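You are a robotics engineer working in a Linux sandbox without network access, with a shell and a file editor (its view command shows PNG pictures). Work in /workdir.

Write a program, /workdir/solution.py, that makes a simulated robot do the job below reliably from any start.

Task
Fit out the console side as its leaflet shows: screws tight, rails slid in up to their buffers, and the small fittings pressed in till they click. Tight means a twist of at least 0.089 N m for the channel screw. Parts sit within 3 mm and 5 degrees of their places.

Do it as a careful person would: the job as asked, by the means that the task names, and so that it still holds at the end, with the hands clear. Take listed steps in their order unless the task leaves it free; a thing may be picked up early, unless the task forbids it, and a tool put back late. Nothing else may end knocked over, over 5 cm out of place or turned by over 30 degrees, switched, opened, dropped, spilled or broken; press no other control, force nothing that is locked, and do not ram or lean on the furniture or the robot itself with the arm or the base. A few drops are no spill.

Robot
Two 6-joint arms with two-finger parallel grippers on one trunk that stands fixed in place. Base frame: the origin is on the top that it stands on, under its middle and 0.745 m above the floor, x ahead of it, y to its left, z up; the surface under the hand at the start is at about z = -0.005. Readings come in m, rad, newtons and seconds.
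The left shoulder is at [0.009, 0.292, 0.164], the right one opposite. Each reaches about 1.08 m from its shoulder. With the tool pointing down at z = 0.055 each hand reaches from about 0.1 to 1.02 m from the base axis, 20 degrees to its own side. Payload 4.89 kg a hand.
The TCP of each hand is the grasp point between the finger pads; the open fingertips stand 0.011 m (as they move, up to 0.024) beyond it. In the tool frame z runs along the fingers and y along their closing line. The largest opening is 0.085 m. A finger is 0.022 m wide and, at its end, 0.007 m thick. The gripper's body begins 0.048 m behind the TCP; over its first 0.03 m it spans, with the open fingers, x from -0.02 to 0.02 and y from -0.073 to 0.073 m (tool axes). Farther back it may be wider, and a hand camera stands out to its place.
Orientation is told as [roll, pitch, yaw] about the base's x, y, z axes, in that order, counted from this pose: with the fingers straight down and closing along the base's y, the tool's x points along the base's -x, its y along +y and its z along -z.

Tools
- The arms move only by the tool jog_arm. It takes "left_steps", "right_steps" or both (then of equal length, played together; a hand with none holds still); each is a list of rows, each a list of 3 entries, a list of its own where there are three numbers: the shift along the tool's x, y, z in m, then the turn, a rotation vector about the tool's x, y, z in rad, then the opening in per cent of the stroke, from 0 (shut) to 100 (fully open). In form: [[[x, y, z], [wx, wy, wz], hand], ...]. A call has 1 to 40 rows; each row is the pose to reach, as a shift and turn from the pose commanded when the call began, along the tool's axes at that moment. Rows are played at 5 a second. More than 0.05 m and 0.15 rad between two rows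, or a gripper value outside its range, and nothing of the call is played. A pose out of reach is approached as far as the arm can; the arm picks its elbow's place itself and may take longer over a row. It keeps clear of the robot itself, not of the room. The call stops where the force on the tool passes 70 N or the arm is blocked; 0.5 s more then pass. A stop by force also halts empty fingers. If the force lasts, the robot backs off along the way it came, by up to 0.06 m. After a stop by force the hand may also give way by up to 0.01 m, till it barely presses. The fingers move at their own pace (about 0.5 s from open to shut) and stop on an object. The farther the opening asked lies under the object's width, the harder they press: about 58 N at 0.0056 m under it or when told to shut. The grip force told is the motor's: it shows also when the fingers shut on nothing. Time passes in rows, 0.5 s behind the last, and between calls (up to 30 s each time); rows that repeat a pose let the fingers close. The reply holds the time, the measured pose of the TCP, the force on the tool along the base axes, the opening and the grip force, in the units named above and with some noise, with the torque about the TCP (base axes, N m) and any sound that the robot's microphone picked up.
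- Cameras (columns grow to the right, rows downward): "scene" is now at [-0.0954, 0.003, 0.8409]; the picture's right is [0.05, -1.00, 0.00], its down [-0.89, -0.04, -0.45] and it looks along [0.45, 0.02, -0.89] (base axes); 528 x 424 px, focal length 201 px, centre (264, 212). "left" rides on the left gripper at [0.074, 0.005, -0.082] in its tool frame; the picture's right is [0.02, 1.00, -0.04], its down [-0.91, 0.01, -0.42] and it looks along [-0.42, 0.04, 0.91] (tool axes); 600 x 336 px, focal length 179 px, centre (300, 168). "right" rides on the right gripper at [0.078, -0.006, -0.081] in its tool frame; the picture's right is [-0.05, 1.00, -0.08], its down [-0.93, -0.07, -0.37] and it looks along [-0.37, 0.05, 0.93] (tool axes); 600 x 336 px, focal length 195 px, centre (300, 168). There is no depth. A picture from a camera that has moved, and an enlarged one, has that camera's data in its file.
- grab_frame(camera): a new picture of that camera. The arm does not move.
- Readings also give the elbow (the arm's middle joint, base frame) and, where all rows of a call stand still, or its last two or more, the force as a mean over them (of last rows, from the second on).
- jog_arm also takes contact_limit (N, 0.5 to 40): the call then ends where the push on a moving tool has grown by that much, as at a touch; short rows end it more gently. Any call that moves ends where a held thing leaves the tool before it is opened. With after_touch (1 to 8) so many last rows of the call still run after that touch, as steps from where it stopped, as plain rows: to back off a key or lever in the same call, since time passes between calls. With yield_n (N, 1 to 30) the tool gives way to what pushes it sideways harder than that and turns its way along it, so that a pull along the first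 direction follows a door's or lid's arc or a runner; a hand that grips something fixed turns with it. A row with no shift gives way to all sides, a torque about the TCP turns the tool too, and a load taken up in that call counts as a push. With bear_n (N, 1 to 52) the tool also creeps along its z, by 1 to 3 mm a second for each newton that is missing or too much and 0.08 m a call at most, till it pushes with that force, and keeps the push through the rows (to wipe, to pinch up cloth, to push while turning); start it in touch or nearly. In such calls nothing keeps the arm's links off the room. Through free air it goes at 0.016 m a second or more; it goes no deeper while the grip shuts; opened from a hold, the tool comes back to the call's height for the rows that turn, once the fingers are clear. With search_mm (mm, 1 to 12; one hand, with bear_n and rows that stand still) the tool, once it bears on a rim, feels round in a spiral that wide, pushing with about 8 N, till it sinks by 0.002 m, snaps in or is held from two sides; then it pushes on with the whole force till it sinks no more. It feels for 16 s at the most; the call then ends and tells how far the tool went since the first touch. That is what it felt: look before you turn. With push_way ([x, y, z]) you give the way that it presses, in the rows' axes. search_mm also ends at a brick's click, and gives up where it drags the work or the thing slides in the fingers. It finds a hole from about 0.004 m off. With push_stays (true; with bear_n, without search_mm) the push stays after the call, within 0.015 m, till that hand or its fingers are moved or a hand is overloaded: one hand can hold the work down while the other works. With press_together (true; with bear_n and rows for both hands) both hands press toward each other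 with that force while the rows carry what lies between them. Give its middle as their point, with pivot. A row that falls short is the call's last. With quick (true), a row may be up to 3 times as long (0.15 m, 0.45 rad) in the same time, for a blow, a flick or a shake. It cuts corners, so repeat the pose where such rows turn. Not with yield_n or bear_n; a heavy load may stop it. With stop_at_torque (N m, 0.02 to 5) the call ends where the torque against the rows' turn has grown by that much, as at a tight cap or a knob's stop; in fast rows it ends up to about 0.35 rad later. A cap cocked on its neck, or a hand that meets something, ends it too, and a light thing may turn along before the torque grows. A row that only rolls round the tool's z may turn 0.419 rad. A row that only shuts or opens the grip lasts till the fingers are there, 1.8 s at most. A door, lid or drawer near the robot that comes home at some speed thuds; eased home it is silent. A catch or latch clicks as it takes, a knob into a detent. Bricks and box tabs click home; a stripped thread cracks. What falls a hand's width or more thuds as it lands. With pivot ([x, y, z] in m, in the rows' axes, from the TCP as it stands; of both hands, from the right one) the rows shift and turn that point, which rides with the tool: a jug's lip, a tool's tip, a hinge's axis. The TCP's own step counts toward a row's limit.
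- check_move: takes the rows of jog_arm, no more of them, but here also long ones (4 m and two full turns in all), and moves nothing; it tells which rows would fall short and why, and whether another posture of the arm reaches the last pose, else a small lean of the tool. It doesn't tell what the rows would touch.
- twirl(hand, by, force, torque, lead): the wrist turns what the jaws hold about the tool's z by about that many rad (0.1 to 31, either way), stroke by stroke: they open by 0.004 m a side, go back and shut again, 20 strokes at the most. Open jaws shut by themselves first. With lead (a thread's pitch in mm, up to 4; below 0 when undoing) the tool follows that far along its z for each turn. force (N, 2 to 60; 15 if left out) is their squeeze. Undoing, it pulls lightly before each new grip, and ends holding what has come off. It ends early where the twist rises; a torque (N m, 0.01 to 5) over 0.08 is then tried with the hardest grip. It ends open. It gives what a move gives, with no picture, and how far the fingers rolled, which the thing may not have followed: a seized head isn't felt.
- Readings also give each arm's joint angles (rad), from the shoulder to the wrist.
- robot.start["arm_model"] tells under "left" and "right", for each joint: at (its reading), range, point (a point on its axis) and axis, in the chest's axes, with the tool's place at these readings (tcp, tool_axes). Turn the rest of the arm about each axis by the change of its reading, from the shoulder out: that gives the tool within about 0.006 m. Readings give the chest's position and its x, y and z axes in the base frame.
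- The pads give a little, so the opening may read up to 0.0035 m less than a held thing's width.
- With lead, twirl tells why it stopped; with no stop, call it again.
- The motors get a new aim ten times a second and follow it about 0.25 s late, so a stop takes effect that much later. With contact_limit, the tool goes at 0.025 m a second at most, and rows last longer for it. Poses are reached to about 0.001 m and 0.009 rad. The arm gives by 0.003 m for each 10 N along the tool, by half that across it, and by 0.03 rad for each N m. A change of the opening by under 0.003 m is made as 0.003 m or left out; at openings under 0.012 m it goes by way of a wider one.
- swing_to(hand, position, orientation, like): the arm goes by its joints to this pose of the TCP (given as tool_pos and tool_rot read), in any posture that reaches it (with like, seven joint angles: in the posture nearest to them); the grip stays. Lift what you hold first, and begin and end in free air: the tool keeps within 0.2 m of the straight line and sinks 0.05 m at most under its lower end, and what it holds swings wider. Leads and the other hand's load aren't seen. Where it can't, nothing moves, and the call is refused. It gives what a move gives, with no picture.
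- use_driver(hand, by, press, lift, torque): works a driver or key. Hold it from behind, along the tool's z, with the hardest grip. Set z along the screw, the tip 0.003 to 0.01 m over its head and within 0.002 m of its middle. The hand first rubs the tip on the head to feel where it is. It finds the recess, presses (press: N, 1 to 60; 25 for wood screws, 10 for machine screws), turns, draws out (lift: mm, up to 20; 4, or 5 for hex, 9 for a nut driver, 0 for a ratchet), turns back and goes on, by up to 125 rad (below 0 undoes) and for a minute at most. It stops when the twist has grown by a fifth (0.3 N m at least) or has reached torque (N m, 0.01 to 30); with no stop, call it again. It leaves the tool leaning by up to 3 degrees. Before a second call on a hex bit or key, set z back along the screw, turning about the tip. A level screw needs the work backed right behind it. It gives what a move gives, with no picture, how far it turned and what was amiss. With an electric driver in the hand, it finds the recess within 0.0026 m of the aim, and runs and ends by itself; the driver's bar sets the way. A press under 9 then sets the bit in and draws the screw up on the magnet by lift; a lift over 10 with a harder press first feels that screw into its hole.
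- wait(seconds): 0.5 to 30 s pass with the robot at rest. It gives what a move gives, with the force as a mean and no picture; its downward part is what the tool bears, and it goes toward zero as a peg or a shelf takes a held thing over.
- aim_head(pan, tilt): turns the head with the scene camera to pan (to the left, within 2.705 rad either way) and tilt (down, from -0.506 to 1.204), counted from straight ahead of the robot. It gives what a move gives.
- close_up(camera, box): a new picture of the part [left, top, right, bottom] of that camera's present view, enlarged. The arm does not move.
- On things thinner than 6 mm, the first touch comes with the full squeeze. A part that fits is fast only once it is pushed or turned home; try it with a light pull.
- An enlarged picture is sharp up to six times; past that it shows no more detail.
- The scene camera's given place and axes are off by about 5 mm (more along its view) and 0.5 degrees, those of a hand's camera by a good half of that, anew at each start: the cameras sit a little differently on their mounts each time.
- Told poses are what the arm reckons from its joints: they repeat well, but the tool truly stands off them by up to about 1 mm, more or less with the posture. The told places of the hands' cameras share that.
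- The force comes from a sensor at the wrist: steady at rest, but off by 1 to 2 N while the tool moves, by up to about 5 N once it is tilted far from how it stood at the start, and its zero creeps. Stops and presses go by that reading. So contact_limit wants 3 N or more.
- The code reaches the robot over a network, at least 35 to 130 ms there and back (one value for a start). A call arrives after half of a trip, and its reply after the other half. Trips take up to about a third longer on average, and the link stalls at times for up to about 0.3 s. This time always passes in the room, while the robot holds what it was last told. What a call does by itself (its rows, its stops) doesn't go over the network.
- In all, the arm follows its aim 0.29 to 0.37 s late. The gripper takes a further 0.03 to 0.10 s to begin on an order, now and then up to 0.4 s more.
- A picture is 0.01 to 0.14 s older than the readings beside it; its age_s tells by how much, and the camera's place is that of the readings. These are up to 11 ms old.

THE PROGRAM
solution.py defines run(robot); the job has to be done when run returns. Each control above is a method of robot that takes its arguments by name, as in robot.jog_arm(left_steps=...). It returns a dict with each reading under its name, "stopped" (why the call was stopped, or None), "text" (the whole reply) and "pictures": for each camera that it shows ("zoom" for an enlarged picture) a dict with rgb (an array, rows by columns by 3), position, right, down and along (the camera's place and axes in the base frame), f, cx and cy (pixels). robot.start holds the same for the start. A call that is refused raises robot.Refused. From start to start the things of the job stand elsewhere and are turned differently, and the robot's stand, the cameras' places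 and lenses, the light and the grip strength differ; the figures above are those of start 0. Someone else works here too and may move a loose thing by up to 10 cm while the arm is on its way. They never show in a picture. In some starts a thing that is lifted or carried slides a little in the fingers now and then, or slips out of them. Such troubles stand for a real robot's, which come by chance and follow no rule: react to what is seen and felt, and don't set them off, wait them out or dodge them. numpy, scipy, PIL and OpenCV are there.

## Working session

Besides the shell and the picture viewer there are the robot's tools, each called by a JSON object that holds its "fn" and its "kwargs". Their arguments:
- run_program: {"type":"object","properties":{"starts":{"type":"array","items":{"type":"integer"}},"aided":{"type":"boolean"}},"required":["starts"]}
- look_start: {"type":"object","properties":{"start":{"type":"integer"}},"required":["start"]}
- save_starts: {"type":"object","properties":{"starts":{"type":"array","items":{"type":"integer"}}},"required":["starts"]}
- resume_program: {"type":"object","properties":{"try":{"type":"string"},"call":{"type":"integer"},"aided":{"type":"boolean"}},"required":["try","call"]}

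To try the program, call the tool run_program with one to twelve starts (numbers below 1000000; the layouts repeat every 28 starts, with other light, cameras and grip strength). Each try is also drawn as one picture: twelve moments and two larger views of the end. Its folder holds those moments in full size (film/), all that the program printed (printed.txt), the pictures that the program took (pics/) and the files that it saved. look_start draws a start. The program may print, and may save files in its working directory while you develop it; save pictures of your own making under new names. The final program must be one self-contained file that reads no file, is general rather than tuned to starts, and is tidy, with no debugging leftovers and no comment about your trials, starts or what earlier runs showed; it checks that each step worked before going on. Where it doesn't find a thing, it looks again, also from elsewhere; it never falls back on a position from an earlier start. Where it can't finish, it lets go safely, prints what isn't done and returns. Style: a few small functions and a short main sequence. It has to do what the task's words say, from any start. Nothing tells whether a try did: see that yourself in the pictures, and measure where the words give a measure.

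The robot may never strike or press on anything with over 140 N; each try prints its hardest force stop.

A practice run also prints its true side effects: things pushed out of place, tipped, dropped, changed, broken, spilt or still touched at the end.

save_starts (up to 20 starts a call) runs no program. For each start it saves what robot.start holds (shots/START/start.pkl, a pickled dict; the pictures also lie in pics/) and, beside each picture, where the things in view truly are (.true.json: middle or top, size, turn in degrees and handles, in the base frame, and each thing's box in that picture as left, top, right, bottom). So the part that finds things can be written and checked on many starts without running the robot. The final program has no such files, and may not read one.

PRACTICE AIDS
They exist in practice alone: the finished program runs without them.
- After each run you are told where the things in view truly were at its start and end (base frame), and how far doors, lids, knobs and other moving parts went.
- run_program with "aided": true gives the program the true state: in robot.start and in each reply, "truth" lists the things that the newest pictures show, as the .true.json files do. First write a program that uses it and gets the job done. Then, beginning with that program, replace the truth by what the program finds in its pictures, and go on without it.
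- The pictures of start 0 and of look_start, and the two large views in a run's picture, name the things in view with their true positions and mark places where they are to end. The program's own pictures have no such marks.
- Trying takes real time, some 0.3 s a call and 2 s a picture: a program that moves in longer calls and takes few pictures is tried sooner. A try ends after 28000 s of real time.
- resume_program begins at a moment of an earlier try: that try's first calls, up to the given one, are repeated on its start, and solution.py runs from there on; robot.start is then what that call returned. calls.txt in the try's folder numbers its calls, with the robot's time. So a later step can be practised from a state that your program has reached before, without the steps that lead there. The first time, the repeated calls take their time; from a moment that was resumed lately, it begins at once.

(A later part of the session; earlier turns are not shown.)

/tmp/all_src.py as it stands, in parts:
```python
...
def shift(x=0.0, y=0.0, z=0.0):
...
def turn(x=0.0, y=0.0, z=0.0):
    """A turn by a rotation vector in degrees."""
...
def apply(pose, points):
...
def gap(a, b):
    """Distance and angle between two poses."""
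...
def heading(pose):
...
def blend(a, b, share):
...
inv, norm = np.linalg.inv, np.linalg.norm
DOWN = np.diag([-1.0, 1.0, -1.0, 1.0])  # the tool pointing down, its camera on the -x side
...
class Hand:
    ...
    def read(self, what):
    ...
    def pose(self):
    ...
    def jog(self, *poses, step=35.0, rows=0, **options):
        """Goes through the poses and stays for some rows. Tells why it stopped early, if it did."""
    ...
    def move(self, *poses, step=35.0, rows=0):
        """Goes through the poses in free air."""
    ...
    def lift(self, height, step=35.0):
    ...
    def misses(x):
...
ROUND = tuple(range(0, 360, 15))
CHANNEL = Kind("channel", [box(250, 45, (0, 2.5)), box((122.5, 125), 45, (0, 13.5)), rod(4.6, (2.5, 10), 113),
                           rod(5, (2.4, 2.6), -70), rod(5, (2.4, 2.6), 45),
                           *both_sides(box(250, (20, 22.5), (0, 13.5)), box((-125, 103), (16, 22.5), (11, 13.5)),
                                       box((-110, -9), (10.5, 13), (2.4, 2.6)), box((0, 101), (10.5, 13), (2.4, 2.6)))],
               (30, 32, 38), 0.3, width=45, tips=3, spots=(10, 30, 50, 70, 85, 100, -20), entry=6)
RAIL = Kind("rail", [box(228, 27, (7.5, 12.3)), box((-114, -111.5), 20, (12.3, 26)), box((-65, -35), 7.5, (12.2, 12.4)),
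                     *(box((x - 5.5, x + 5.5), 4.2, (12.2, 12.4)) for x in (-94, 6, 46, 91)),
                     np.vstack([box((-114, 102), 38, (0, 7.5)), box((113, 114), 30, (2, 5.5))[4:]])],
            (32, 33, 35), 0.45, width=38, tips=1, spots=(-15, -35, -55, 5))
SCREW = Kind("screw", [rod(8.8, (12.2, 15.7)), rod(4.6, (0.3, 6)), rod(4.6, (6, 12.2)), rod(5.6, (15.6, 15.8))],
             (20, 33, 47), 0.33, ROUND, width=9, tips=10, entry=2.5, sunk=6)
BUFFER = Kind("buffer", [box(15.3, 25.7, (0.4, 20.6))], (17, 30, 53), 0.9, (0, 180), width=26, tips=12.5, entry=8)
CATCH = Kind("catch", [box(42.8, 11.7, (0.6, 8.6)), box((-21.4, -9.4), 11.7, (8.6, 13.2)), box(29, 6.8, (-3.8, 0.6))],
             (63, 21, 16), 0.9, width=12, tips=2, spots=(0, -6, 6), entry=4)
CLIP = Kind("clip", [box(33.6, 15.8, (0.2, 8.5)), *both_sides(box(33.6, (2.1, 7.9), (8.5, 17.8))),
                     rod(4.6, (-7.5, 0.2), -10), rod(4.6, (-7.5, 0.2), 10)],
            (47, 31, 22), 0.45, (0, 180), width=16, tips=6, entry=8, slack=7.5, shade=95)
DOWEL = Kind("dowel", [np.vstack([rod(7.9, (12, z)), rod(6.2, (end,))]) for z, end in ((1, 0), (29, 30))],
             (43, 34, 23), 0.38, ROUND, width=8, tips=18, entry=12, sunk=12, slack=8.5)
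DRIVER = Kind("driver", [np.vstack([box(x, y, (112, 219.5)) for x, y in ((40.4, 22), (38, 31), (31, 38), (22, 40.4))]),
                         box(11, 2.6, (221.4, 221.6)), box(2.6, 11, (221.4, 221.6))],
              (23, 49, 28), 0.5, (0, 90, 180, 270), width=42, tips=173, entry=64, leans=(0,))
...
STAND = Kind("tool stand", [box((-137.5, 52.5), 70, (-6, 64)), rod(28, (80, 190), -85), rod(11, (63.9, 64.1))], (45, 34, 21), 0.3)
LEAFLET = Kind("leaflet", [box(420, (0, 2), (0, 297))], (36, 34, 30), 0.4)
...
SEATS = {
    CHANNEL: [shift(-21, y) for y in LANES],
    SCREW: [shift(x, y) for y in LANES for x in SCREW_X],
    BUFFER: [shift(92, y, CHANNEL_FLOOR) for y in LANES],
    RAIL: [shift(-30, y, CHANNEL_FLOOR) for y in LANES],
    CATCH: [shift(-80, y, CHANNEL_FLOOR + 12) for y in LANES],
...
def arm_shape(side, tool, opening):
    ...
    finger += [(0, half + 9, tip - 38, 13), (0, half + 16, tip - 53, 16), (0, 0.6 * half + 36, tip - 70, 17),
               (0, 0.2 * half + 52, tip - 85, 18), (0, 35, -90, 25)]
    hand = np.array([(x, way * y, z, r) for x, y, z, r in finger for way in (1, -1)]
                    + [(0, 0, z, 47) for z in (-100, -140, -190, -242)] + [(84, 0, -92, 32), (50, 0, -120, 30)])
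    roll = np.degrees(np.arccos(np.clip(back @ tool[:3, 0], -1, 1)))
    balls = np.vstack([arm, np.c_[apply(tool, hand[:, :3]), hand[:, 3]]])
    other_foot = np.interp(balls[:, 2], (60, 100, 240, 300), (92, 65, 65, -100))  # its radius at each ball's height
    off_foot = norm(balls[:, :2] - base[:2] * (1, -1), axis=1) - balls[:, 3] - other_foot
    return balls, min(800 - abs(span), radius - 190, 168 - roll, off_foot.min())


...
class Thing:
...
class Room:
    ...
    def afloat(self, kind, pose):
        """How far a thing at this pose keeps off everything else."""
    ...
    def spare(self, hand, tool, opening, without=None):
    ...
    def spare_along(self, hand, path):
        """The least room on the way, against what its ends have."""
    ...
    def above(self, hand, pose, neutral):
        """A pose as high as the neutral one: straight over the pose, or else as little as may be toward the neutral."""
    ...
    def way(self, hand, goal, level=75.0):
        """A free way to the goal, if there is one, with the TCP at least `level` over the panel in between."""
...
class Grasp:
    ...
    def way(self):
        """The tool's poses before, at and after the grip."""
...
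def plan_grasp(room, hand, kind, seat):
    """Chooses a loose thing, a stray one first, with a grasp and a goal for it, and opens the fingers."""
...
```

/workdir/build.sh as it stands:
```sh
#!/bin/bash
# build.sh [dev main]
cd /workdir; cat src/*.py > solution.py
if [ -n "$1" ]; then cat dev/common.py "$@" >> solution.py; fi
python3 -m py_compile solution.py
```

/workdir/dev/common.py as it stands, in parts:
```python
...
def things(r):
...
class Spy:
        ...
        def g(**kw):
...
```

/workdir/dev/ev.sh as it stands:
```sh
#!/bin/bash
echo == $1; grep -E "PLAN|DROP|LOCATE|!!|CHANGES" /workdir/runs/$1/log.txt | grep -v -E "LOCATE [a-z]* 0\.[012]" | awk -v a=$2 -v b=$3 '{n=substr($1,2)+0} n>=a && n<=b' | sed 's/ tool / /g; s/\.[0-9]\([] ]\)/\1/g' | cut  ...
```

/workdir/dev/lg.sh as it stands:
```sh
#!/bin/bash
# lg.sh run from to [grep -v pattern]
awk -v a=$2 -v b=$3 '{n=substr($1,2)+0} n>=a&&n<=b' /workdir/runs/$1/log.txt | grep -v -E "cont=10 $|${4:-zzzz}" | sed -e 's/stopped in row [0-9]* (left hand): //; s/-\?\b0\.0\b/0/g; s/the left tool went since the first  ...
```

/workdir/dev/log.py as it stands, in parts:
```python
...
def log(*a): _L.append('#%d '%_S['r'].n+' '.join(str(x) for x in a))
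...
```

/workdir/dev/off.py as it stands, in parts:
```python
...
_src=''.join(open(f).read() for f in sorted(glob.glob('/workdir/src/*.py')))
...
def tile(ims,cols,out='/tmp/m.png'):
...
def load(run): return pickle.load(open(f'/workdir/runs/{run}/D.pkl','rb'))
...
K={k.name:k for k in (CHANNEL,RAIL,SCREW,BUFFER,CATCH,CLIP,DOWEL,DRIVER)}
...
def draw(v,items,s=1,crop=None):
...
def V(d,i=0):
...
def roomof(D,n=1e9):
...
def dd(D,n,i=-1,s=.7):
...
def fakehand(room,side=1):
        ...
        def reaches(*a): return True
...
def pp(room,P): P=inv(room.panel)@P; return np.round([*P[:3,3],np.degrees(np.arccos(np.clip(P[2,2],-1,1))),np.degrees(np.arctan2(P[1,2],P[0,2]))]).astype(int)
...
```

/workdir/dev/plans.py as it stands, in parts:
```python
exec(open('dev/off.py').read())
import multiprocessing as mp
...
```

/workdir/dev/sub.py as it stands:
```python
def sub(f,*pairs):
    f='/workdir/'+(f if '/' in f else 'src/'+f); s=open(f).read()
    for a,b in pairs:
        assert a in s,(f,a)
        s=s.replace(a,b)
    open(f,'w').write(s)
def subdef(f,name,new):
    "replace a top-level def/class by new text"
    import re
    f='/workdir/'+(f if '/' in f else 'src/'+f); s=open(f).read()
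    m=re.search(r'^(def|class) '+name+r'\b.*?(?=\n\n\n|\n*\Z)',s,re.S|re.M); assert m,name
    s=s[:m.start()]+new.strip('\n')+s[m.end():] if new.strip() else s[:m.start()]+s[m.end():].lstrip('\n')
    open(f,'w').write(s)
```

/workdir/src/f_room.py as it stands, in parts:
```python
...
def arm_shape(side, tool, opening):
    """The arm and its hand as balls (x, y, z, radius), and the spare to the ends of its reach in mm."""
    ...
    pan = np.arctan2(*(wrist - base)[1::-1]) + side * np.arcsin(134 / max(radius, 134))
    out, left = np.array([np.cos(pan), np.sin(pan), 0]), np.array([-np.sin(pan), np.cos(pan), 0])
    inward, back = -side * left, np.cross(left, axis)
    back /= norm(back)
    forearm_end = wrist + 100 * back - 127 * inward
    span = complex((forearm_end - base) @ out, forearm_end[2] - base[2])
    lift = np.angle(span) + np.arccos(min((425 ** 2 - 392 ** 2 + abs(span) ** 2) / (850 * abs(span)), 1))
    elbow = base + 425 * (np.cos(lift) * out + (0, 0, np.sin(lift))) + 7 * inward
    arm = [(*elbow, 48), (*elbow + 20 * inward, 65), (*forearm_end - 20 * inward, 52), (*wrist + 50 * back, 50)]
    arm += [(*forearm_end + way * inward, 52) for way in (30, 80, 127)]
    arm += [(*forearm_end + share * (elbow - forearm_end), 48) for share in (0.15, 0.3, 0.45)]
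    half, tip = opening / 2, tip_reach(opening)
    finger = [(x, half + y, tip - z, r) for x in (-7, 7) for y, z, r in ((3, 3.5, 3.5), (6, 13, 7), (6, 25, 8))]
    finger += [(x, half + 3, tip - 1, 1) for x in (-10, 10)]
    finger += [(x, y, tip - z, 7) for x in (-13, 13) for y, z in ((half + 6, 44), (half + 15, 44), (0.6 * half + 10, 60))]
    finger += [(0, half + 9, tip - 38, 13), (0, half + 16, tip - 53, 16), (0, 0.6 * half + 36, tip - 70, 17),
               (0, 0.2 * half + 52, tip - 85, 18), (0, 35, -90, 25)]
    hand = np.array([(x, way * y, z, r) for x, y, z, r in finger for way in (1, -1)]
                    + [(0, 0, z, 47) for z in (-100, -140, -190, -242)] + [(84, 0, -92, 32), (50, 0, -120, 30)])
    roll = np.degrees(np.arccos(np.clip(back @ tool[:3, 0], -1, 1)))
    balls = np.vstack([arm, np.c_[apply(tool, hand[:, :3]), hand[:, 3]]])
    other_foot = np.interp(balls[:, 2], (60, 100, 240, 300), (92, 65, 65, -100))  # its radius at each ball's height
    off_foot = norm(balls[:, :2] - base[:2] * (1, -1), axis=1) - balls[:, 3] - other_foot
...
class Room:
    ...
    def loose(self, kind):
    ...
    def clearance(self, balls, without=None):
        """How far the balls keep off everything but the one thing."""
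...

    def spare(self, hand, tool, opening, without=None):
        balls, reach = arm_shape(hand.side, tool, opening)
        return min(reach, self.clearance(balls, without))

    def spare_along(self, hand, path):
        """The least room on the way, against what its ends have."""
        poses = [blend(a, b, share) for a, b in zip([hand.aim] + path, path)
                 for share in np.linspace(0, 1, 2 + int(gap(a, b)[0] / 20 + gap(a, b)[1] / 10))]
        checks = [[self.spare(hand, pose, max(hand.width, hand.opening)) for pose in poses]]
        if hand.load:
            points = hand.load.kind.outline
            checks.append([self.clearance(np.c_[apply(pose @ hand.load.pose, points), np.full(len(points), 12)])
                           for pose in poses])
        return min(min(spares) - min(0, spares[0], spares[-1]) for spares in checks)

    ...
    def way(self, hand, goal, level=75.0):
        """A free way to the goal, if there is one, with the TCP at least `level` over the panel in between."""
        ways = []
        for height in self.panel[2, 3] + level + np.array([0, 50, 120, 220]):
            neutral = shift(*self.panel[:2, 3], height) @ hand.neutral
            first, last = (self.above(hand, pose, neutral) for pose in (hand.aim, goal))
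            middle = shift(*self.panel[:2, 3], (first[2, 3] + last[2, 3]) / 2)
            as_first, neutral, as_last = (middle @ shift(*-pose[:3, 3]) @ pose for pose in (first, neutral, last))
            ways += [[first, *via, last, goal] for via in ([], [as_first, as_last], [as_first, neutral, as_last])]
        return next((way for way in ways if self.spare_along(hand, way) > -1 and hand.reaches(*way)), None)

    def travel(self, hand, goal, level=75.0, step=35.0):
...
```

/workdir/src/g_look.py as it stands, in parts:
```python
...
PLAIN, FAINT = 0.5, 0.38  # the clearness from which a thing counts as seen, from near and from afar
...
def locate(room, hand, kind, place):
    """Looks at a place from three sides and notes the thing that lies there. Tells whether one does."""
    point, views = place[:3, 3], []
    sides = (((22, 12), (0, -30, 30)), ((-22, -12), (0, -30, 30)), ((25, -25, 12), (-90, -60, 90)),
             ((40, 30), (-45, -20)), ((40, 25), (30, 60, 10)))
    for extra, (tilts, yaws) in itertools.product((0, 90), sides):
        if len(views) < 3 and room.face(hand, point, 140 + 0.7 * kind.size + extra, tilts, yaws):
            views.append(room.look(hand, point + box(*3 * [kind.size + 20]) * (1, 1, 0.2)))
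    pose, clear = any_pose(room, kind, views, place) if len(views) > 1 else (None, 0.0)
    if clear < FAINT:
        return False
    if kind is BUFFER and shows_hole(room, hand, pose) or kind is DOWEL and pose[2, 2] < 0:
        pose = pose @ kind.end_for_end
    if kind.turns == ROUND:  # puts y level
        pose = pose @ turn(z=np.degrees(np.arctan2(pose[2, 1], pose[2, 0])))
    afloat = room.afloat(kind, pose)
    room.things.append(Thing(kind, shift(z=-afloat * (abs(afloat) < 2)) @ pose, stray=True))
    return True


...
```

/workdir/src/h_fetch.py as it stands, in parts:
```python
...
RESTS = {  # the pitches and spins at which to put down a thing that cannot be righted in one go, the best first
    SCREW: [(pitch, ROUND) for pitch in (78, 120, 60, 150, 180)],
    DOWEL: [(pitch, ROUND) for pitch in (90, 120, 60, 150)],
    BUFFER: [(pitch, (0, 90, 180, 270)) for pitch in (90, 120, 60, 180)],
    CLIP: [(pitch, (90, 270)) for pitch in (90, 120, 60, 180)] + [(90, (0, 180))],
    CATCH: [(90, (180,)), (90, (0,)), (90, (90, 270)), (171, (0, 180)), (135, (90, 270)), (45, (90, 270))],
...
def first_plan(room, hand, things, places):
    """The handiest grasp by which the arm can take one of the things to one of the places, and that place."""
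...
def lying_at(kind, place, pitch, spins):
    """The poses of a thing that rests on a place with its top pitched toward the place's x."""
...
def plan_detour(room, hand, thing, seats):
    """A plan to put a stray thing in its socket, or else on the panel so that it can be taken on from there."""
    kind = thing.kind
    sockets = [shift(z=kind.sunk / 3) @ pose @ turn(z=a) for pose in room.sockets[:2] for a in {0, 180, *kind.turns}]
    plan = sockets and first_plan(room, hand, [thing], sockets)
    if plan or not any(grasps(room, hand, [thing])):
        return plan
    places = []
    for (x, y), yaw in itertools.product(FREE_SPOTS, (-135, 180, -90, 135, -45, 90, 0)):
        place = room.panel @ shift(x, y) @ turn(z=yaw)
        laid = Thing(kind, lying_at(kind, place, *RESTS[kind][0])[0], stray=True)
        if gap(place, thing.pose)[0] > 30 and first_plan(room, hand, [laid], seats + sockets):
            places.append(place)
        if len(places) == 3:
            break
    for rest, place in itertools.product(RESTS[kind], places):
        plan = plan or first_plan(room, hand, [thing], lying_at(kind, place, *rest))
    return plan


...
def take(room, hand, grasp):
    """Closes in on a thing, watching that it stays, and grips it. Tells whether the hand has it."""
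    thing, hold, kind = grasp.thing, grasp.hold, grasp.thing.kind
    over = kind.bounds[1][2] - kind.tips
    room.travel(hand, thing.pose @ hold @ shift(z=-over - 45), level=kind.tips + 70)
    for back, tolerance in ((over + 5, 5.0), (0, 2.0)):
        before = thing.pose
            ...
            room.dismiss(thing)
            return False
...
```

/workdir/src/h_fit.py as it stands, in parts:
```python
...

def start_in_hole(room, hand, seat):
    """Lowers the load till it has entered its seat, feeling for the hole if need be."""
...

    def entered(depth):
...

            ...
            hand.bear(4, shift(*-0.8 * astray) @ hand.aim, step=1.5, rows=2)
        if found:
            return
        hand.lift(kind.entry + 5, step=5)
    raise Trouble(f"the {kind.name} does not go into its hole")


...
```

View /tmp/m.png

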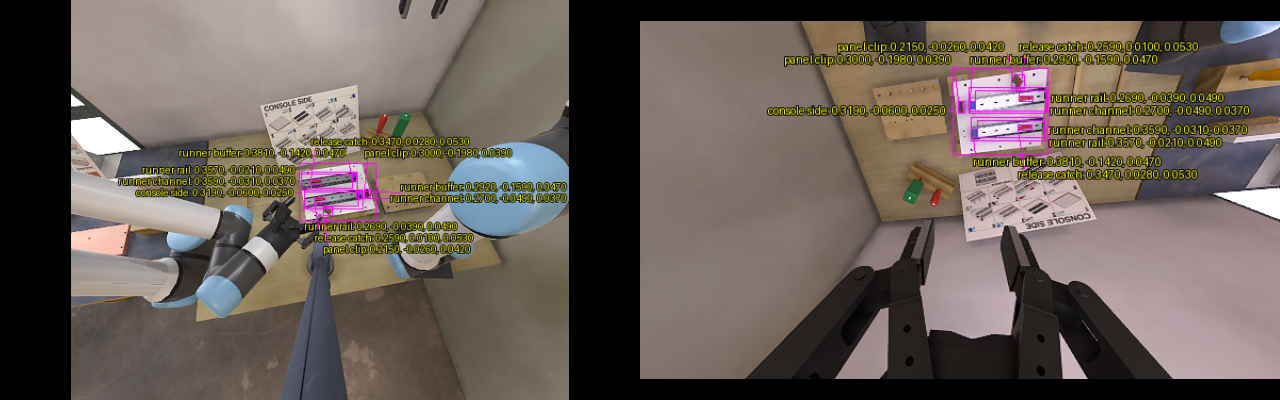

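```bash
cd /workdir
cat > /tmp/a.py <<'EOF'
exec(open('dev/off.py').read())
exec(compile(_src.replace("return balls, min(800 - abs(span), radius - 190, 168 - roll, off_foot.min())","global LAST; LAST=np.round([800 - abs(span), radius - 190, 168 - roll, off_foot.min(),forearm_end[2]]); return balls, min(LAST[:4])"),'x','exec'))
K.update({k.name:k for k in (CHANNEL,RAIL,SCREW,BUFFER,CATCH,CLIP,DOWEL,DRIVER,STAND,LEAFLET)})
D=load('053_start16'); room=roomof(D,853); d=[x for x in D if x['tag']=='any'][-1]
th=Thing(DOWEL,d['P']@turn(z=np.degrees(np.arctan2(d['P'][2,1],d['P'][2,0]))),stray=True); room.things.append(th)
H=fakehand(room); g,goal=plan_grasp(room,H,DOWEL,room.panel@SEATS[DOWEL][3]); print(pp(room,g.pose@g.hold@DOWN))
pre=th.pose@g.hold@shift(z=-57)
print(room.spare(H,pre,16),LAST)
for h in (88,138,208,308):
    neutral=shift(*room.panel[:2,3],room.panel[2,3]+h)@H.neutral
    last=room.above(H,pre,neutral); mid=shift(*room.panel[:2,3],last[2,3])@shift(*-last[:3,3])@last
    print(h,[(round(room.spare(H,p,16)),LAST.astype(int).tolist()) for p in (last,mid,blend(neutral,mid,.5),blend(neutral,last,.5))])
    H.aim=neutral; print('  ',room.spare_along(H,[last,pre]))
EOF
python3 /tmp/a.py
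```

```text
[ -68 -110   21   60 -135]
6.0 [593. 102.   6. 331. 121.]
88 [(6, [598, 102, 6, 332, 160]), (-4, [485, 200, -4, 300, 156]), (50, [356, 352, 102, 259, 280]), (41, [410, 297, 110, 268, 288])]
   6.0
138 [(6, [593, 102, 6, 332, 210]), (-4, [482, 200, -4, 300, 206]), (98, [341, 352, 102, 296, 330]), (89, [391, 297, 110, 300, 338])]
   6.0
208 [(6, [567, 102, 6, 351, 280]), (-4, [466, 200, -4, 339, 276]), (102, [311, 352, 102, 342, 400]), (110, [357, 297, 110, 342, 408])]
   6.0
308 [(6, [504, 102, 6, 497, 380]), (-4, [420, 200, -4, 465, 376]), (102, [256, 352, 102, 387, 500]), (110, [295, 297, 110, 410, 508])]
   6.0
```

```bash
cd /workdir && cat dev/plans.py; python3 - <<'EOF'
import pickle,glob
d=pickle.load(open(glob.glob('/workdir/shots/*/start.pkl')[0],'rb'))
m=d['arm_model']['left']
print({k:(v if k in('range',) else None) for k,v in m.items()} if isinstance(m,dict) and 'range' in m else [ (j['range']) for j in m['joints']])
EOF
```

```text
exec(open('dev/off.py').read())
import multiprocessing as mp
def one(a):
    run,n,k,flip=a
    D=load(run); d=[d for d in D if d['tag']=='any' and d['n']==n][0]; room=roomof(D,n); P=d['P']@flip; h=fakehand(room); s=run[-2:]+' '+k.name
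    room.things=[t for t in room.things if t.kind is not k or gap(t.pose,P)[0]>20]
    for i in range(4):
        t=Thing(k,P,stray=True); room.things.append(t); t0=time.time(); seat=room.panel@SEATS[k][1]
        g,P=plan_grasp(room,h,k,seat); room.things.remove(t)
        if not g or g.thing is not t: s+=' NONE'; break
        s+=f'\n  {pp(room,g.pose)} w{g.width:.0f} {pp(room,g.pose@g.hold@DOWN)[3:]} -> {pp(room,P)} {pp(room,P@g.hold@DOWN)[3:]} {time.time()-t0:.0f}s'
        if gap(P,seat)[0]<1: break
    return s
M=shift(*CATCH.middle); I=np.eye(4)
with mp.Pool(2) as p: print(*p.map(one,[('051_start12',492,CATCH,I),('051_start7',453,CATCH,I),('051_start17',424,CATCH,shift(z=3)@M@turn(x=180)@turn(y=9)@inv(M)),('049_start6',413,BUFFER,BUFFER.end_for_end)] if 0 else []),end='')
JOBS=[('051_start12',492,CATCH,I),('051_start7',453,CATCH,I),('051_start17',424,CATCH,shift(z=3)@M@turn(x=180)@turn(y=9)@inv(M)),('049_start6',413,BUFFER,BUFFER.end_for_end)]
def job(i): return one(JOBS[i])
with mp.Pool(2) as p: print(*p.map(job,range(len(JOBS))),sep='\n')
{'at': None, 'range': [[-2.96706, 2.96706], [-1.65806, 1.95477], [0.0, 0.0], [0.03491, 2.86234], [-1.15192, 4.76475], [-2.96706, 2.96706], [-3.05433, 3.05433]], 'point': None, 'axis': None, 'slides': None, 'tcp': None, 'tool_axes': None}
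```

```bash
cd /workdir && dev/lg.sh 053_start3 478 530 | cut -c1-150; for s in 36 39 42 13; do dev/ev.sh 053_start$s 0 1000 | grep -A3 -E "TROUBLE" | grep -v -E "TROUBLE|^--|STOP" | cut -c1-90; done
```

```text
#478 PLAN catch at [360 20 -26 0 1] tool [360 20 -0 0 1] c1 w12 goal [-80 45 14 0 -0] tool [-80 45 40 0 -0]
#481 spot catch 1.08 [-0.2 -0.5 0 0 0 -0.7] true[0.2 -0.2 -0.1 0]t0
#481 spot catch 0.78 [0.4 0.4 0 0 0 -0.5] true[-0.4 0.3 -0.1 179.7]t0
#483 spot catch 1.09 [-0.3 0.1 0 0 0 0.1] true[0.6 -0.3 -0.1 -0.1]t0
#483 spot catch 0.74 [0.4 -0.1 0 0 0 0.3] true[-0.6 0.3 -0.1 179.7]t0
#491 check_load catch 0.19 [0 -0.6 0.2 0 0 0] true[12.5 0.3 -1.1 -166.2]t90
#492 jog l [-79.9 44.9 31.7] F [0 -0 1] w12.0 cont=10 touch
#492 !! TROUBLE the catch meets something on its way
#496 jog l [359.5 21.1 -8.9] F [-0 -0 1] w12.0 cont=5 touch
#497 jog l [357.0 27.6 -8.7] F [1 -0 5] w12.0 bear=10 sear=4 went: [0.0062, 0.0026, 0.0001]
#508 LOCATE catch 0.69 [374 29 -4 90 -177] true[0 -0.3 0.2 -13.1]t90
#509 PLAN catch at [374 29 -5 90 -177] tool [350 27 3 45 -176] c221 w12 goal [-80 45 14 0 -0] tool [-73 45 39 45 0]
#512 spot catch 0.96 [0 0.1 -1.7 0.6 0 0] true[0.4 -0.3 2.0 -13.6]t90
#514 spot catch 1.04 [0 0.1 -1.1 0.7 0 0] true[0.4 -0.3 3.0 -14.1]t90
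#522 check_load catch 0.64 [0 0 -0.9 0 0 0] true[0.9 0.3 3.7 -0.3]t0
#524 jog l [-80.4 44.4 14.4] F [1 -1 0] w12.0 cont=5 touch
#524 height -0.1
#524 height -0.1
#524 height -0.1
#525 jog l [-80.5 44.3 14.1] F [2 1 9] w12.0 bear=10 
#526 jog l [-80.3 44.5 13.9] F [0 0 21] w12.0 bear=20 
#406 CHANGES 2.0[-278 35 -37] 1.1[-435 57 -37]
#415 LOCATE rail 1.20 [-333 38 -33 1 -11] true[1 1 -0 0]t0
#417 PLAN rail at [-333 38 -33 1 -11] [-347 41 -10 1 -11] c1 w38 goal [-30 -45 2 0 0] [-45
#125 CHANGES 1.9[-248 -35 -37]
#134 LOCATE channel 1.41 [-322 -33 -33 1 -0] true[-0 0 0 0]t0
#144 PLAN channel at [-322 -33 -33 1 -0] [-301 -32 -9 30 1] c31 w45 goal [-21 -45 0 0 -0] 
#169 CHANGES 1.9[-244 -32 -37]
#178 LOCATE channel 1.41 [-321 -31 -33 0 1] true[-0 0 0 -0]t0
#188 PLAN channel at [-321 -31 -33 0 1] [-300 -31 -8 30 2] c31 w45 goal [-21 -45 0 0 -0] [
#631 CHANGES 2.7[-45 88 5] 0.9[215 -108 -21] 0.5[284 231 -37]
#640 LOCATE dowel 1.88 [-54 78 4 90 86] true[-0 0 -0]t90
#646 PLAN dowel at [-54 78 4 90 86] [-53 100 24 0 -94] c176 w8 goal [131 -77 4 90 -135] [1
#473 CHANGES 2.5[-356 26 -37] 0.6[-31 -47 5] 0.4[-393 266 -16]
#482 LOCATE rail 1.22 [-331 31 -33 0 17] true[0 0 0 -0]t0
#484 PLAN rail at [-331 31 -33 0 17] [-345 26 -10 0 17] c0 w38 goal [-30 45 2 0 -0] [-45 4
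#765 CHANGES 2.4[283 -101 -21] 1.0[-167 145 -37] 0.8[169 -101 -18]
#774 LOCATE dowel 0.96 [302 -118 -22 91 137] true[-0 -0 0]t90
#776 PLAN dowel at [302 -118 -22 91 137] [275 -93 -4 60 137] c244 w8 goal [110 107 -12 0 1
```

```bash
cd /workdir && sed -n 483,492p runs/053_start3/calls.txt | tr '\n' ';'; cat > /tmp/a.py <<'EOF'
exec(open('dev/off.py').read())
D=load('053_start3'); tile([dd(D,483,0),dd(D,491),dd(D,522)],3)
room=roomof(D,480); print([(t.kind.name,pp(room,t.pose)[:2],round(heading(inv(room.panel)@t.pose))) for t in room.things if t.kind in(STAND,DRIVER)])
EOF
python3 /tmp/a.py; python3 dev/slides.py 053_start3 2>&1 | tail -5 | cut -c1-400
```

```text
483 788.5 s close_up;484 790.4 s jog_arm;485 791.8 s jog_arm;486 793.1 s jog_arm;487 793.2 s check_move;488 794.7 s jog_arm;489 794.8 s check_move;490 800.5 s jog_arm;491 800.6 s close_up;492 802.1 s jog_arm;[('tool stand', array([307, 215]), -8), ('driver', array([307, 211]), 82)]
053_start3 491 catch true-guess (tool) [-12.5  -0.2   0.9] tilt 90 fit [ 0.  -0.6 -0.2]
053_start3 522 catch true-guess (tool) [ 1.4  0.3 -2.6] tilt 0 fit [-0.7 -0.   0.7]
053_start3 21 checks
```

View /tmp/m.png

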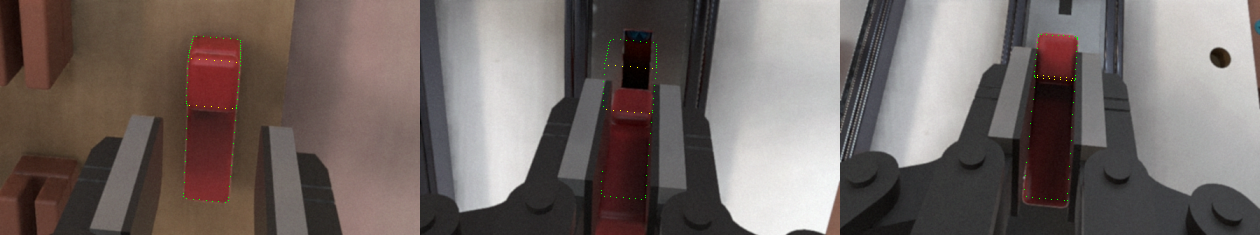

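```bash
cd /workdir && cat > /tmp/e.py <<'EOF'
exec(open('/workdir/dev/sub.py').read())
sub('f_room.py',("(*forearm_end - 20 * inward, 52), (*wrist + 50 * back, 50)]\n    arm += [(*forearm_end + way * inward, 52) for way in (30, 80, 127)]",
"(*forearm_end - (0, 0, 50), 45), (*wrist + 50 * back, 50)]\n    arm += [(*forearm_end + way * inward, 52) for way in (-20, 30, 80, 127)]"),
('''    def spare(self, hand, tool, opening, without=None):
        balls, reach = arm_shape(hand.side, tool, opening)
        return min(reach, self.clearance(balls, without))

    def spare_along(self, hand, path):''','''    def spare(self, hand, tool, opening, without=None, stretch=0.0):
        balls, reach = arm_shape(hand.side, tool, opening)
        return min(reach + stretch, self.clearance(balls, without))

    def spare_along(self, hand, path, stretch):'''),
("max(hand.width, hand.opening)) for pose in poses]]","max(hand.width, hand.opening), stretch=stretch) for pose in poses]]"),
('''        return next((way for way in ways if self.spare_along(hand, way) > -1 and hand.reaches(*way)), None)''',
'''        return next((way for stretch in (0, 30) for way in ways
                     if self.spare_along(hand, way, stretch) > -1 and hand.reaches(*way)), None)'''))
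sub('h_fetch.py',('''    room.travel(hand, thing.pose @ hold @ shift(z=-over - 45), level=kind.tips + 70)
''','''    way = room.way(hand, thing.pose @ hold @ shift(z=-over - 45), level=kind.tips + 70)
    if not way:
        room.misses.append(grasp)
        return False
    hand.move(*way, rows=3)
'''),
('''        laid = Thing(kind, lying_at(kind, place, *RESTS[kind][0])[0], stray=True)
        if gap(place, thing.pose)[0] > 30 and first_plan(room, hand, [laid], seats + sockets):
''','''        laid = [Thing(kind, lying_at(kind, place @ turn(z=a), *RESTS[kind][0])[0], stray=True) for a in (-6, 6)]
        if gap(place, thing.pose)[0] > 30 and all(first_plan(room, hand, [one], seats + sockets) for one in laid):
'''))
sub('h_fit.py',('''        if found:
            return
        hand.lift(kind.entry + 5, step=5)
''','''        if found or kind is SCREW and (entered(1.5) or is_caught(hand)):
            return
        hand.lift(kind.entry + 5, step=5)
'''),
('''def start_in_hole(''','''def is_caught(hand):
    """Whether the load holds against a light pull."""
    start = hand.aim
    hand.jog(shift(z=3.5) @ start, step=1, rows=3)
    caught = hand.read("contact_force")[2] < -3.5
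    hand.jog(start, step=1.5)
    return caught


def start_in_hole('''))
EOF
python3 /tmp/e.py; cat > dev/plans.py <<'EOF'
exec(open('dev/off.py').read())
import multiprocessing as mp
def chain(room,k,P,seat,verbose=False):
    h=fakehand(room); s=''; t0=time.time()
    for i in range(6):
        t=Thing(k,P,stray=True); room.things.append(t)
        g,P=plan_grasp(room,h,k,seat); room.things.remove(t)
        if not g or g.thing is not t: return s+f'N{i}'
        if verbose: s+=f'\n  {pp(room,g.pose)} w{g.width:.0f} {pp(room,g.pose@g.hold@DOWN)[3:]} -> {pp(room,P)} {pp(room,P@g.hold@DOWN)[3:]} {time.time()-t0:.0f}s '
        if gap(P,seat)[0]<1: return s+f'{i+1}({time.time()-t0:.0f}s)'
        if P[2,2]>.99: P=shift(z=-k.sunk/3)@P
        elif k.turns==ROUND:
            PP=inv(room.panel)@P; P=lying_at(k,room.panel@shift(*apply(PP,k.middle)[:2])@turn(z=np.degrees(np.arctan2(PP[1,2],PP[0,2]))),*RESTS[k][0])[0]
    return s+'LOOP'
def setup(run,k):
    D=load(run); L=open(f'runs/{run}/log.txt').read(); n=[int(x) for x in re.findall(r'#(\d+) PART '+k.name,L)]
    if not n: return None
    i=min(len(n)-1,3); room=roomof(D,n[i]); t=min(room.loose(k),key=lambda t:gap(t.pose,room.panel)[0]); room.things.remove(t); room.sockets=[t.pose]
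    return room,room.panel@SEATS[k][i]
PL={'gap':(181,-60,-42,90),'tray':(290,-85,-26,30),'panel':(60,90,0,-20)}
def job(a):
    run,kn=a; k=K[kn]; S=setup(run,k)
    if not S: return ''
    room,seat=S
    return run[-2:]+' '+kn+' '+' '.join(n+':'+chain(room,k,lying_at(k,room.panel@shift(*p[:3])@turn(z=p[3]+90*(k in(CLIP,CATCH))),*(RESTS[k][0] if k is not CATCH else (90,(90,))))[0],seat) for n,p in PL.items())
if __name__=='__main__' and len(sys.argv)>2:
    with mp.Pool(2) as p: print(*p.map(job,[(r,k) for k in sys.argv[1].split(',') for r in sys.argv[2:]],1),sep='\n')
EOF
time timeout 570 python3 dev/plans.py dowel,clip,screw 053_start15 053_start16 053_start11 053_start36
```

```text
16 dowel gap:N0 tray:3(34s) panel:1(1s)
11 dowel gap:N0 tray:3(20s) panel:1(1s)
36 dowel gap:N0 tray:3(20s) panel:1(1s)
15 clip gap:N0 tray:1(0s) panel:2(21s)
16 clip gap:N0 tray:1(0s) panel:2(20s)
11 clip gap:N0 tray:1(0s) panel:2(12s)
36 clip gap:N0 tray:1(0s) panel:2(12s)
15 screw gap:N0 tray:2(27s) panel:2(27s)
16 screw gap:N0 tray:2(29s) panel:2(29s)
11 screw gap:N0 tray:2(20s) panel:2(20s)
36 screw gap:N0 tray:2(20s) panel:2(20s)
real	3m30.514s
user	6m36.947s
sys	0m0.288s
```

```bash
cd /workdir && cat > /tmp/e.py <<'EOF'
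exec(open('/workdir/dev/sub.py').read())
sub('f_room.py',('''    finger = [(x, half + y, tip - z, r) for x in (-7, 7) for y, z, r in ((3, 3.5, 3.5), (6, 13, 7), (6, 25, 8))]
    finger += [(x, half + 3, tip - 1, 1) for x in (-10, 10)]
''','''    finger = [(x, half + 3, tip - z, 3.5) for x in (-7.5, 0, 7.5) for z in (3.5, 12, 20, 28)]
    finger += [(x, half + 3, tip - 1, 1) for x in (-10, 10)]
    finger += [(x, half + y, tip - z, 6) for x in (-4, 4) for y, z in ((7, 12), (7.5, 19), (8, 26))]
'''))
EOF
python3 /tmp/e.py; cat > /tmp/a.py <<'EOF'
exec(open('dev/plans.py').read())
def one(a):
    run,k,p=a; k=K[k]; room,seat=setup(run,k); p=PL[p]
    return run+k.name+chain(room,k,lying_at(k,room.panel@shift(*p[:3])@turn(z=p[3]+90*(k in(CLIP,CATCH))),*(RESTS[k][0] if k is not CATCH else (90,(90,))))[0],seat,True)
with mp.Pool(2) as p: print(*p.map(one,[('053_start16','dowel','gap'),('053_start16','dowel','tray'),('053_start15','clip','gap'),('053_start15','screw','gap'),('053_start15','catch','gap'),('053_start15','buffer','gap')],1),sep='\n')
EOF
time python3 /tmp/a.py
```

```text
053_start16dowel
  [181 -75 -38  90  90] w30 [  0 -75] -> [ 131  -77    4   90 -135] [ 15 -45] 35s 
  [ 131  -77    4   90 -135] w8 [  45 -135] -> [ 334 -116  -34    0    0] [  45 -150] 41s 
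  [ 334 -116  -38    0    0] w8 [0 0] -> [-110 -107  -12    0    0] [0 0] 41s 3(41s)
053_start16dowel
  [277 -92 -22  90  30] w8 [   0 -180] -> [ 131  -77    4   90 -135] [   0 -133] 34s 
  [ 131  -77    4   90 -135] w8 [  45 -135] -> [ 334 -116  -34    0    0] [  45 -150] 40s 
  [ 334 -116  -38    0    0] w8 [0 0] -> [-110 -107  -12    0    0] [0 0] 40s 3(40s)
053_start15clip
  [186 -60 -34  90 180] w34 [  0 -99] -> [ 124  -84    8   90 -135] [  0 -15] 23s 
  [ 124  -84    8   90 -135] w34 [  45 -135] -> [131  45   0   0   0] [45  0] 23s 2(23s)
053_start15screw
  [181 -68 -40  78  90] w16 [ 0 95] -> [120 -80   2  78 -90] [   0 -164] 27s 
  [120 -80   2  78 -90] w9 [ 70 -90] -> [24 45  0  0  0] [  8 180] 28s 2(28s)
053_start15catch
  [186 -60 -36  90 180] w43 [  0 -99] -> [125 -88   6  90 180] [  0 -99] 21s 
  [125 -88   6  90 180] w17 [ 60 -90] -> [ -52  -92   21   90 -135] [ 30 135] 31s 
  [ -52  -92   21   90 -135] w12 [  60 -135] -> [-80  45  14   0   0] [30  0] 32s 3(32s)
053_start15buffer
  [181 -70 -34  90  90] w20 [  0 -17] -> [120 -78   8  90 -90] [  0 129] 44s 
  [120 -78   8  90 -90] w26 [ 70 -90] -> [92 45  2  0  0] [20  0] 45s 2(45s)
real	1m54.165s
user	3m28.163s
sys	0m0.235s
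```

```bash
cd /workdir && grep -h LOCATE runs/051_*/log.txt runs/053_*/log.txt | awk '{e=$10; gsub(/true\[/,"",e); ok=(e*e+$11*$11<25)?"T":"F"; a[$3 ok]=a[$3 ok] " " $4} END{for(k in a) print k, a[k]}' | sort | cut -c1-200
```

```text
catchF  0.14 0.00 0.03 0.10 0.02 0.00 0.00 0.00 0.00 0.02 0.20 0.02 0.00 0.00 0.05 0.29 0.00 0.00 0.03 0.24 0.02 0.00 0.04 0.02 0.23 0.02 0.00 0.16 0.03 0.10 0.02 0.04 0.02 0.05 0.00 0.29 0.01 0.02 0.
catchT  0.64 0.63 0.64 0.64 0.64 0.63 0.48 0.66 0.69 0.63 0.57 0.64 0.71 0.63 0.86 0.70 0.69 0.72 0.74 0.82 0.71 0.57 0.69
channelT  1.12 1.27 1.15 1.55 1.41 1.41
clipF  0.08 0.06 0.13 0.14 0.22 0.07 0.22 0.08 0.09 0.23 0.06 0.22 0.11 0.01
clipT  0.69 0.62 0.84 0.49 0.56 0.77 0.87 0.48 0.69 0.65
dowelF  1.03 0.66 1.13 0.68 0.98 0.69 1.10 0.67 1.01 0.66 1.08 0.65 0.93 0.66 1.04 0.71 1.02 0.66 1.03 0.68 0.49 1.09 0.66 0.54 0.89 0.67 1.08 0.71 0.61 0.91 0.67 0.58 1.10 0.71 0.63 1.04 0.71 0.41 0.
dowelT  1.96 2.05 2.08 0.72 1.80 1.53 1.71 0.80 0.51 0.74 1.11 0.54 0.72 0.62 0.10 1.37 0.57 0.71 0.84 1.18 0.55 0.63 1.28 0.56 0.88 0.00 0.96 0.69 1.85 1.74 1.88 2.09 0.82
railT  1.25 1.12 1.14 1.33 1.41 1.22 1.20
screwF  0.42 0.35 0.41 0.31 0.24 0.10
screwT  1.53
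```

```bash
cd /workdir && cat > /tmp/e.py <<'EOF'
exec(open('/workdir/dev/sub.py').read())
sub('g_look.py',('''    if clear < FAINT:
        return False
    if kind is BUFFER''','''    if clear < (FAINT + PLAIN) / 2 or room.afloat(kind, pose) > 12:
        return False
    if kind is BUFFER'''))
EOF
python3 /tmp/e.py; ./build.sh dev/log.py
```

```text
(no output)
```

{"fn": "run_program", "kwargs": {"starts": [15], "aided": true}}

```text
start 15: the program ran to its end; ended at 1785 s after 1351 calls; force stops 0; side effects: none; picture: runs/054_start15/film.png
truly, at the start (base frame, m): runner channel middle [0.135, 0.233, 0.004], turned -65.0 degrees; runner rail middle [0.304, 0.28, 0.014], turned -83.0 degrees; runner channel middle [0.217, 0.26, 0.004], turned -71.0 degrees; runner rail middle [0.386, 0.286, 0.014], turned -86.0 degrees; runner buffer middle [0.366, -0.267, 0.018], turned -101.0 degrees; release catch middle [0.39, -0.322, 0.013], turned -79.0 degrees; panel clip middle [0.358, -0.39, 0.013], turned 11.0 degrees; runner buffer middle [0.334, -0.304, 0.018], turned -73.0 degrees; release catch middle [0.407, -0.41, 0.013], turned -79.0 degrees; panel clip middle [0.371, -0.453, 0.013], turned 11.0 degrees; fluted dowel middle [0.247, -0.294, 0.011], turned -79.0 degrees; fluted dowel middle [0.255, -0.333, 0.011], turned -79.0 degrees; console side leaflet middle [0.591, 0.039, 0.124], turned -72.0 degrees; electric cross screwdriver middle [0.572, -0.343, 0.151], turned -115.0 degrees; way bar (green end pushed in: it drives in; red: o middle [0.568, -0.341, 0.1], slid to 0.005 (shut -0.005, open 0.005); cross screwdriver middle [0.608, -0.267, 0.093], turned -115.0 degrees
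truly, at the end (base frame, m): runner channel middle [0.359, -0.031, 0.037], turned -79.0 degrees; runner rail middle [0.268, -0.04, 0.049], turned -79.0 degrees; runner channel middle [0.27, -0.049, 0.037], turned -79.0 degrees; runner rail middle [0.357, -0.021, 0.049], turned -79.0 degrees; runner buffer middle [0.292, -0.16, 0.047], turned -79.0 degrees; release catch middle [0.258, 0.009, 0.053], turned -79.0 degrees; panel clip middle [0.3, -0.198, 0.039], turned 101.0 degrees; runner buffer middle [0.38, -0.142, 0.047], turned -79.0 degrees; release catch middle [0.347, 0.028, 0.053], turned -79.0 degrees; panel clip middle [0.388, -0.181, 0.039], turned 101.0 degrees; channel screw middle [0.257, 0.02, 0.032], turned -120.0 degrees; fluted dowel middle [0.402, 0.068, 0.036], turned -75.0 degrees; electric cross screwdriver middle [0.571, -0.342, 0.15], turned -115.0 degrees; console side middle [0.319, -0.061, 0.025], turned -79.0 degrees; tool block middle [0.591, -0.305, 0.027], turned -115.0 degrees; cross screwdriver middle [0.608, -0.267, 0.093], turned -115.0 degrees
truly, parts that move: way bar (green end pushed in: it drives in; red: o slides from -5 (shut) to 5 (open) mm: 5 at the start, 5 to 5 on the way, 5 at the end; electric cross screwdriver shaft turns from 0 (shut) to 360 (open) degrees: 0.1 at the start, 0.1 to 0.1 on the way, 0.1 at the end
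#591 not taken dowel w17.9 False
#812 not taken dowel w17.6 True
#817 not taken dowel w17.6 True
#1217 no plan dowel
#1217 TROUBLE the dowel cannot be gripped
#1243 TROUBLE the left arm has no free way
#1269 TROUBLE the left arm has no free way
Stopped: the left arm has no free way. Not done: the fitting of each dowel.
calls 1351 cpu 497 real 2028
```

```bash
cd /workdir && dev/ev.sh 054_start15 560 1400 | cut -c1-112 | head -60; grep "find dowel" runs/054_start15/log.txt | cut -c1-150 | head -8
```

```text
== 054_start15
#582 PLAN dowel at [193 -16 -38 0 -0] [193 -16 4 0 -0] c0 w8 goal [-110 107 -12 0 -0] [-110 107 30 0 -0]
#591 !! not taken dowel w17 False
#593 PLAN dowel at [215 -115 -38 0 0] [215 -115 4 0 0] c0 w8 goal [-110 107 -12 0 -0] [-110 107 30 0 -0]
#624 PLAN dowel at [255 -115 -38 0 -0] [255 -115 4 0 -0] c0 w8 goal [-0 107 -12 0 -0] [-0 107 30 0 -0]
#655 PLAN dowel at [295 -115 -38 0 -0] [295 -115 4 0 -0] c0 w8 goal [110 107 -12 0 -0] [110 107 30 0 -0]
#687 PLAN dowel at [334 -115 -38 0 -0] [334 -115 4 0 -0] c0 w8 goal [-110 -107 -12 0 -0] [-110 -107 30 0 -0]
#718 PLAN dowel at [415 -115 -38 0 -0] [406 -115 5 20 180] c20 w8 goal [-0 -107 -12 0 -0] [-8 -107 31 20 -180]
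#763 CHANGES 1.0[-36 143 -37] 1.0[-167 144 -37] 0.9[283 -114 -21]
#778 CHANGES 1.7[282 -114 -21] 1.0[438 -122 -36] 0.9[-36 143 -37]
#787 LOCATE dowel 0.51 [295 -114 -27 25 -112] true[135 -344 -29]t0
#807 PLAN dowel at [295 -114 -27 25 -112] [292 -130 13 20 -90] c12 w8 goal [110 -107 -12 0 15] [114 -106 31 10 1
#812 !! not taken dowel w17 True
#814 PLAN dowel at [304 -91 -27 25 -95] [303 -109 11 25 -95] c0 w8 goal [110 -107 -12 0 -0] [110 -107 30 0 -0]
#817 !! not taken dowel w17 True
#1217 !! no plan dowel
#1217 !! TROUBLE the dowel cannot be gripped
#1243 !! TROUBLE the left arm has no free way
#1269 !! TROUBLE the left arm has no free way
#1295 !! TROUBLE the left arm has no free way
#1321 !! TROUBLE the left arm has no free way
#1347 !! TROUBLE the left arm has no free way
#580  find dowel 0.89[215 -115] 0.82[255 -115] 0.68[295 -115] 0.47[334 -115] 0.42[414 -115] 0.40[347 15] 0.34[193 -16] 0.34[374 -115] 0.31[417 -115]
#580  find dowel 0.87[215 -115] 0.75[255 -115] 0.66[295 -115] 0.49[334 -115] 0.45[415 -115] 0.40[193 -16] 0.37[347 15] 0.37[374 -115] 0.31[420 36]
#754  find dowel 0.41[348 15] 0.37[295 -115] 0.37[374 -115] 0.35[214 -114]
#754  find dowel 0.48[214 -114] 0.39[295 -115] 0.38[348 18] 0.36[374 -115] 0.33[254 -114] 0.30[267 19]
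#769  find dowel 0.48[295 -114] 0.41[216 -116] 0.32[367 19]
#769  find dowel 0.36[295 -114] 0.33[367 19] 0.32[216 -116] 0.30[260 19]
```

```bash
cd /workdir && cat > /tmp/a.py <<'EOF'
exec(open('dev/off.py').read())
D=load('054_start15'); ims=[]
for n in (580,754,769):
    d=[x for x in D if x['tag']=='find' and x['n']==n][0]
    ims+=[draw(V(d,i),[],s=.8) for i in (0,1)]
tile(ims,2)
EOF
python3 /tmp/a.py
```

```text
(no output)
```

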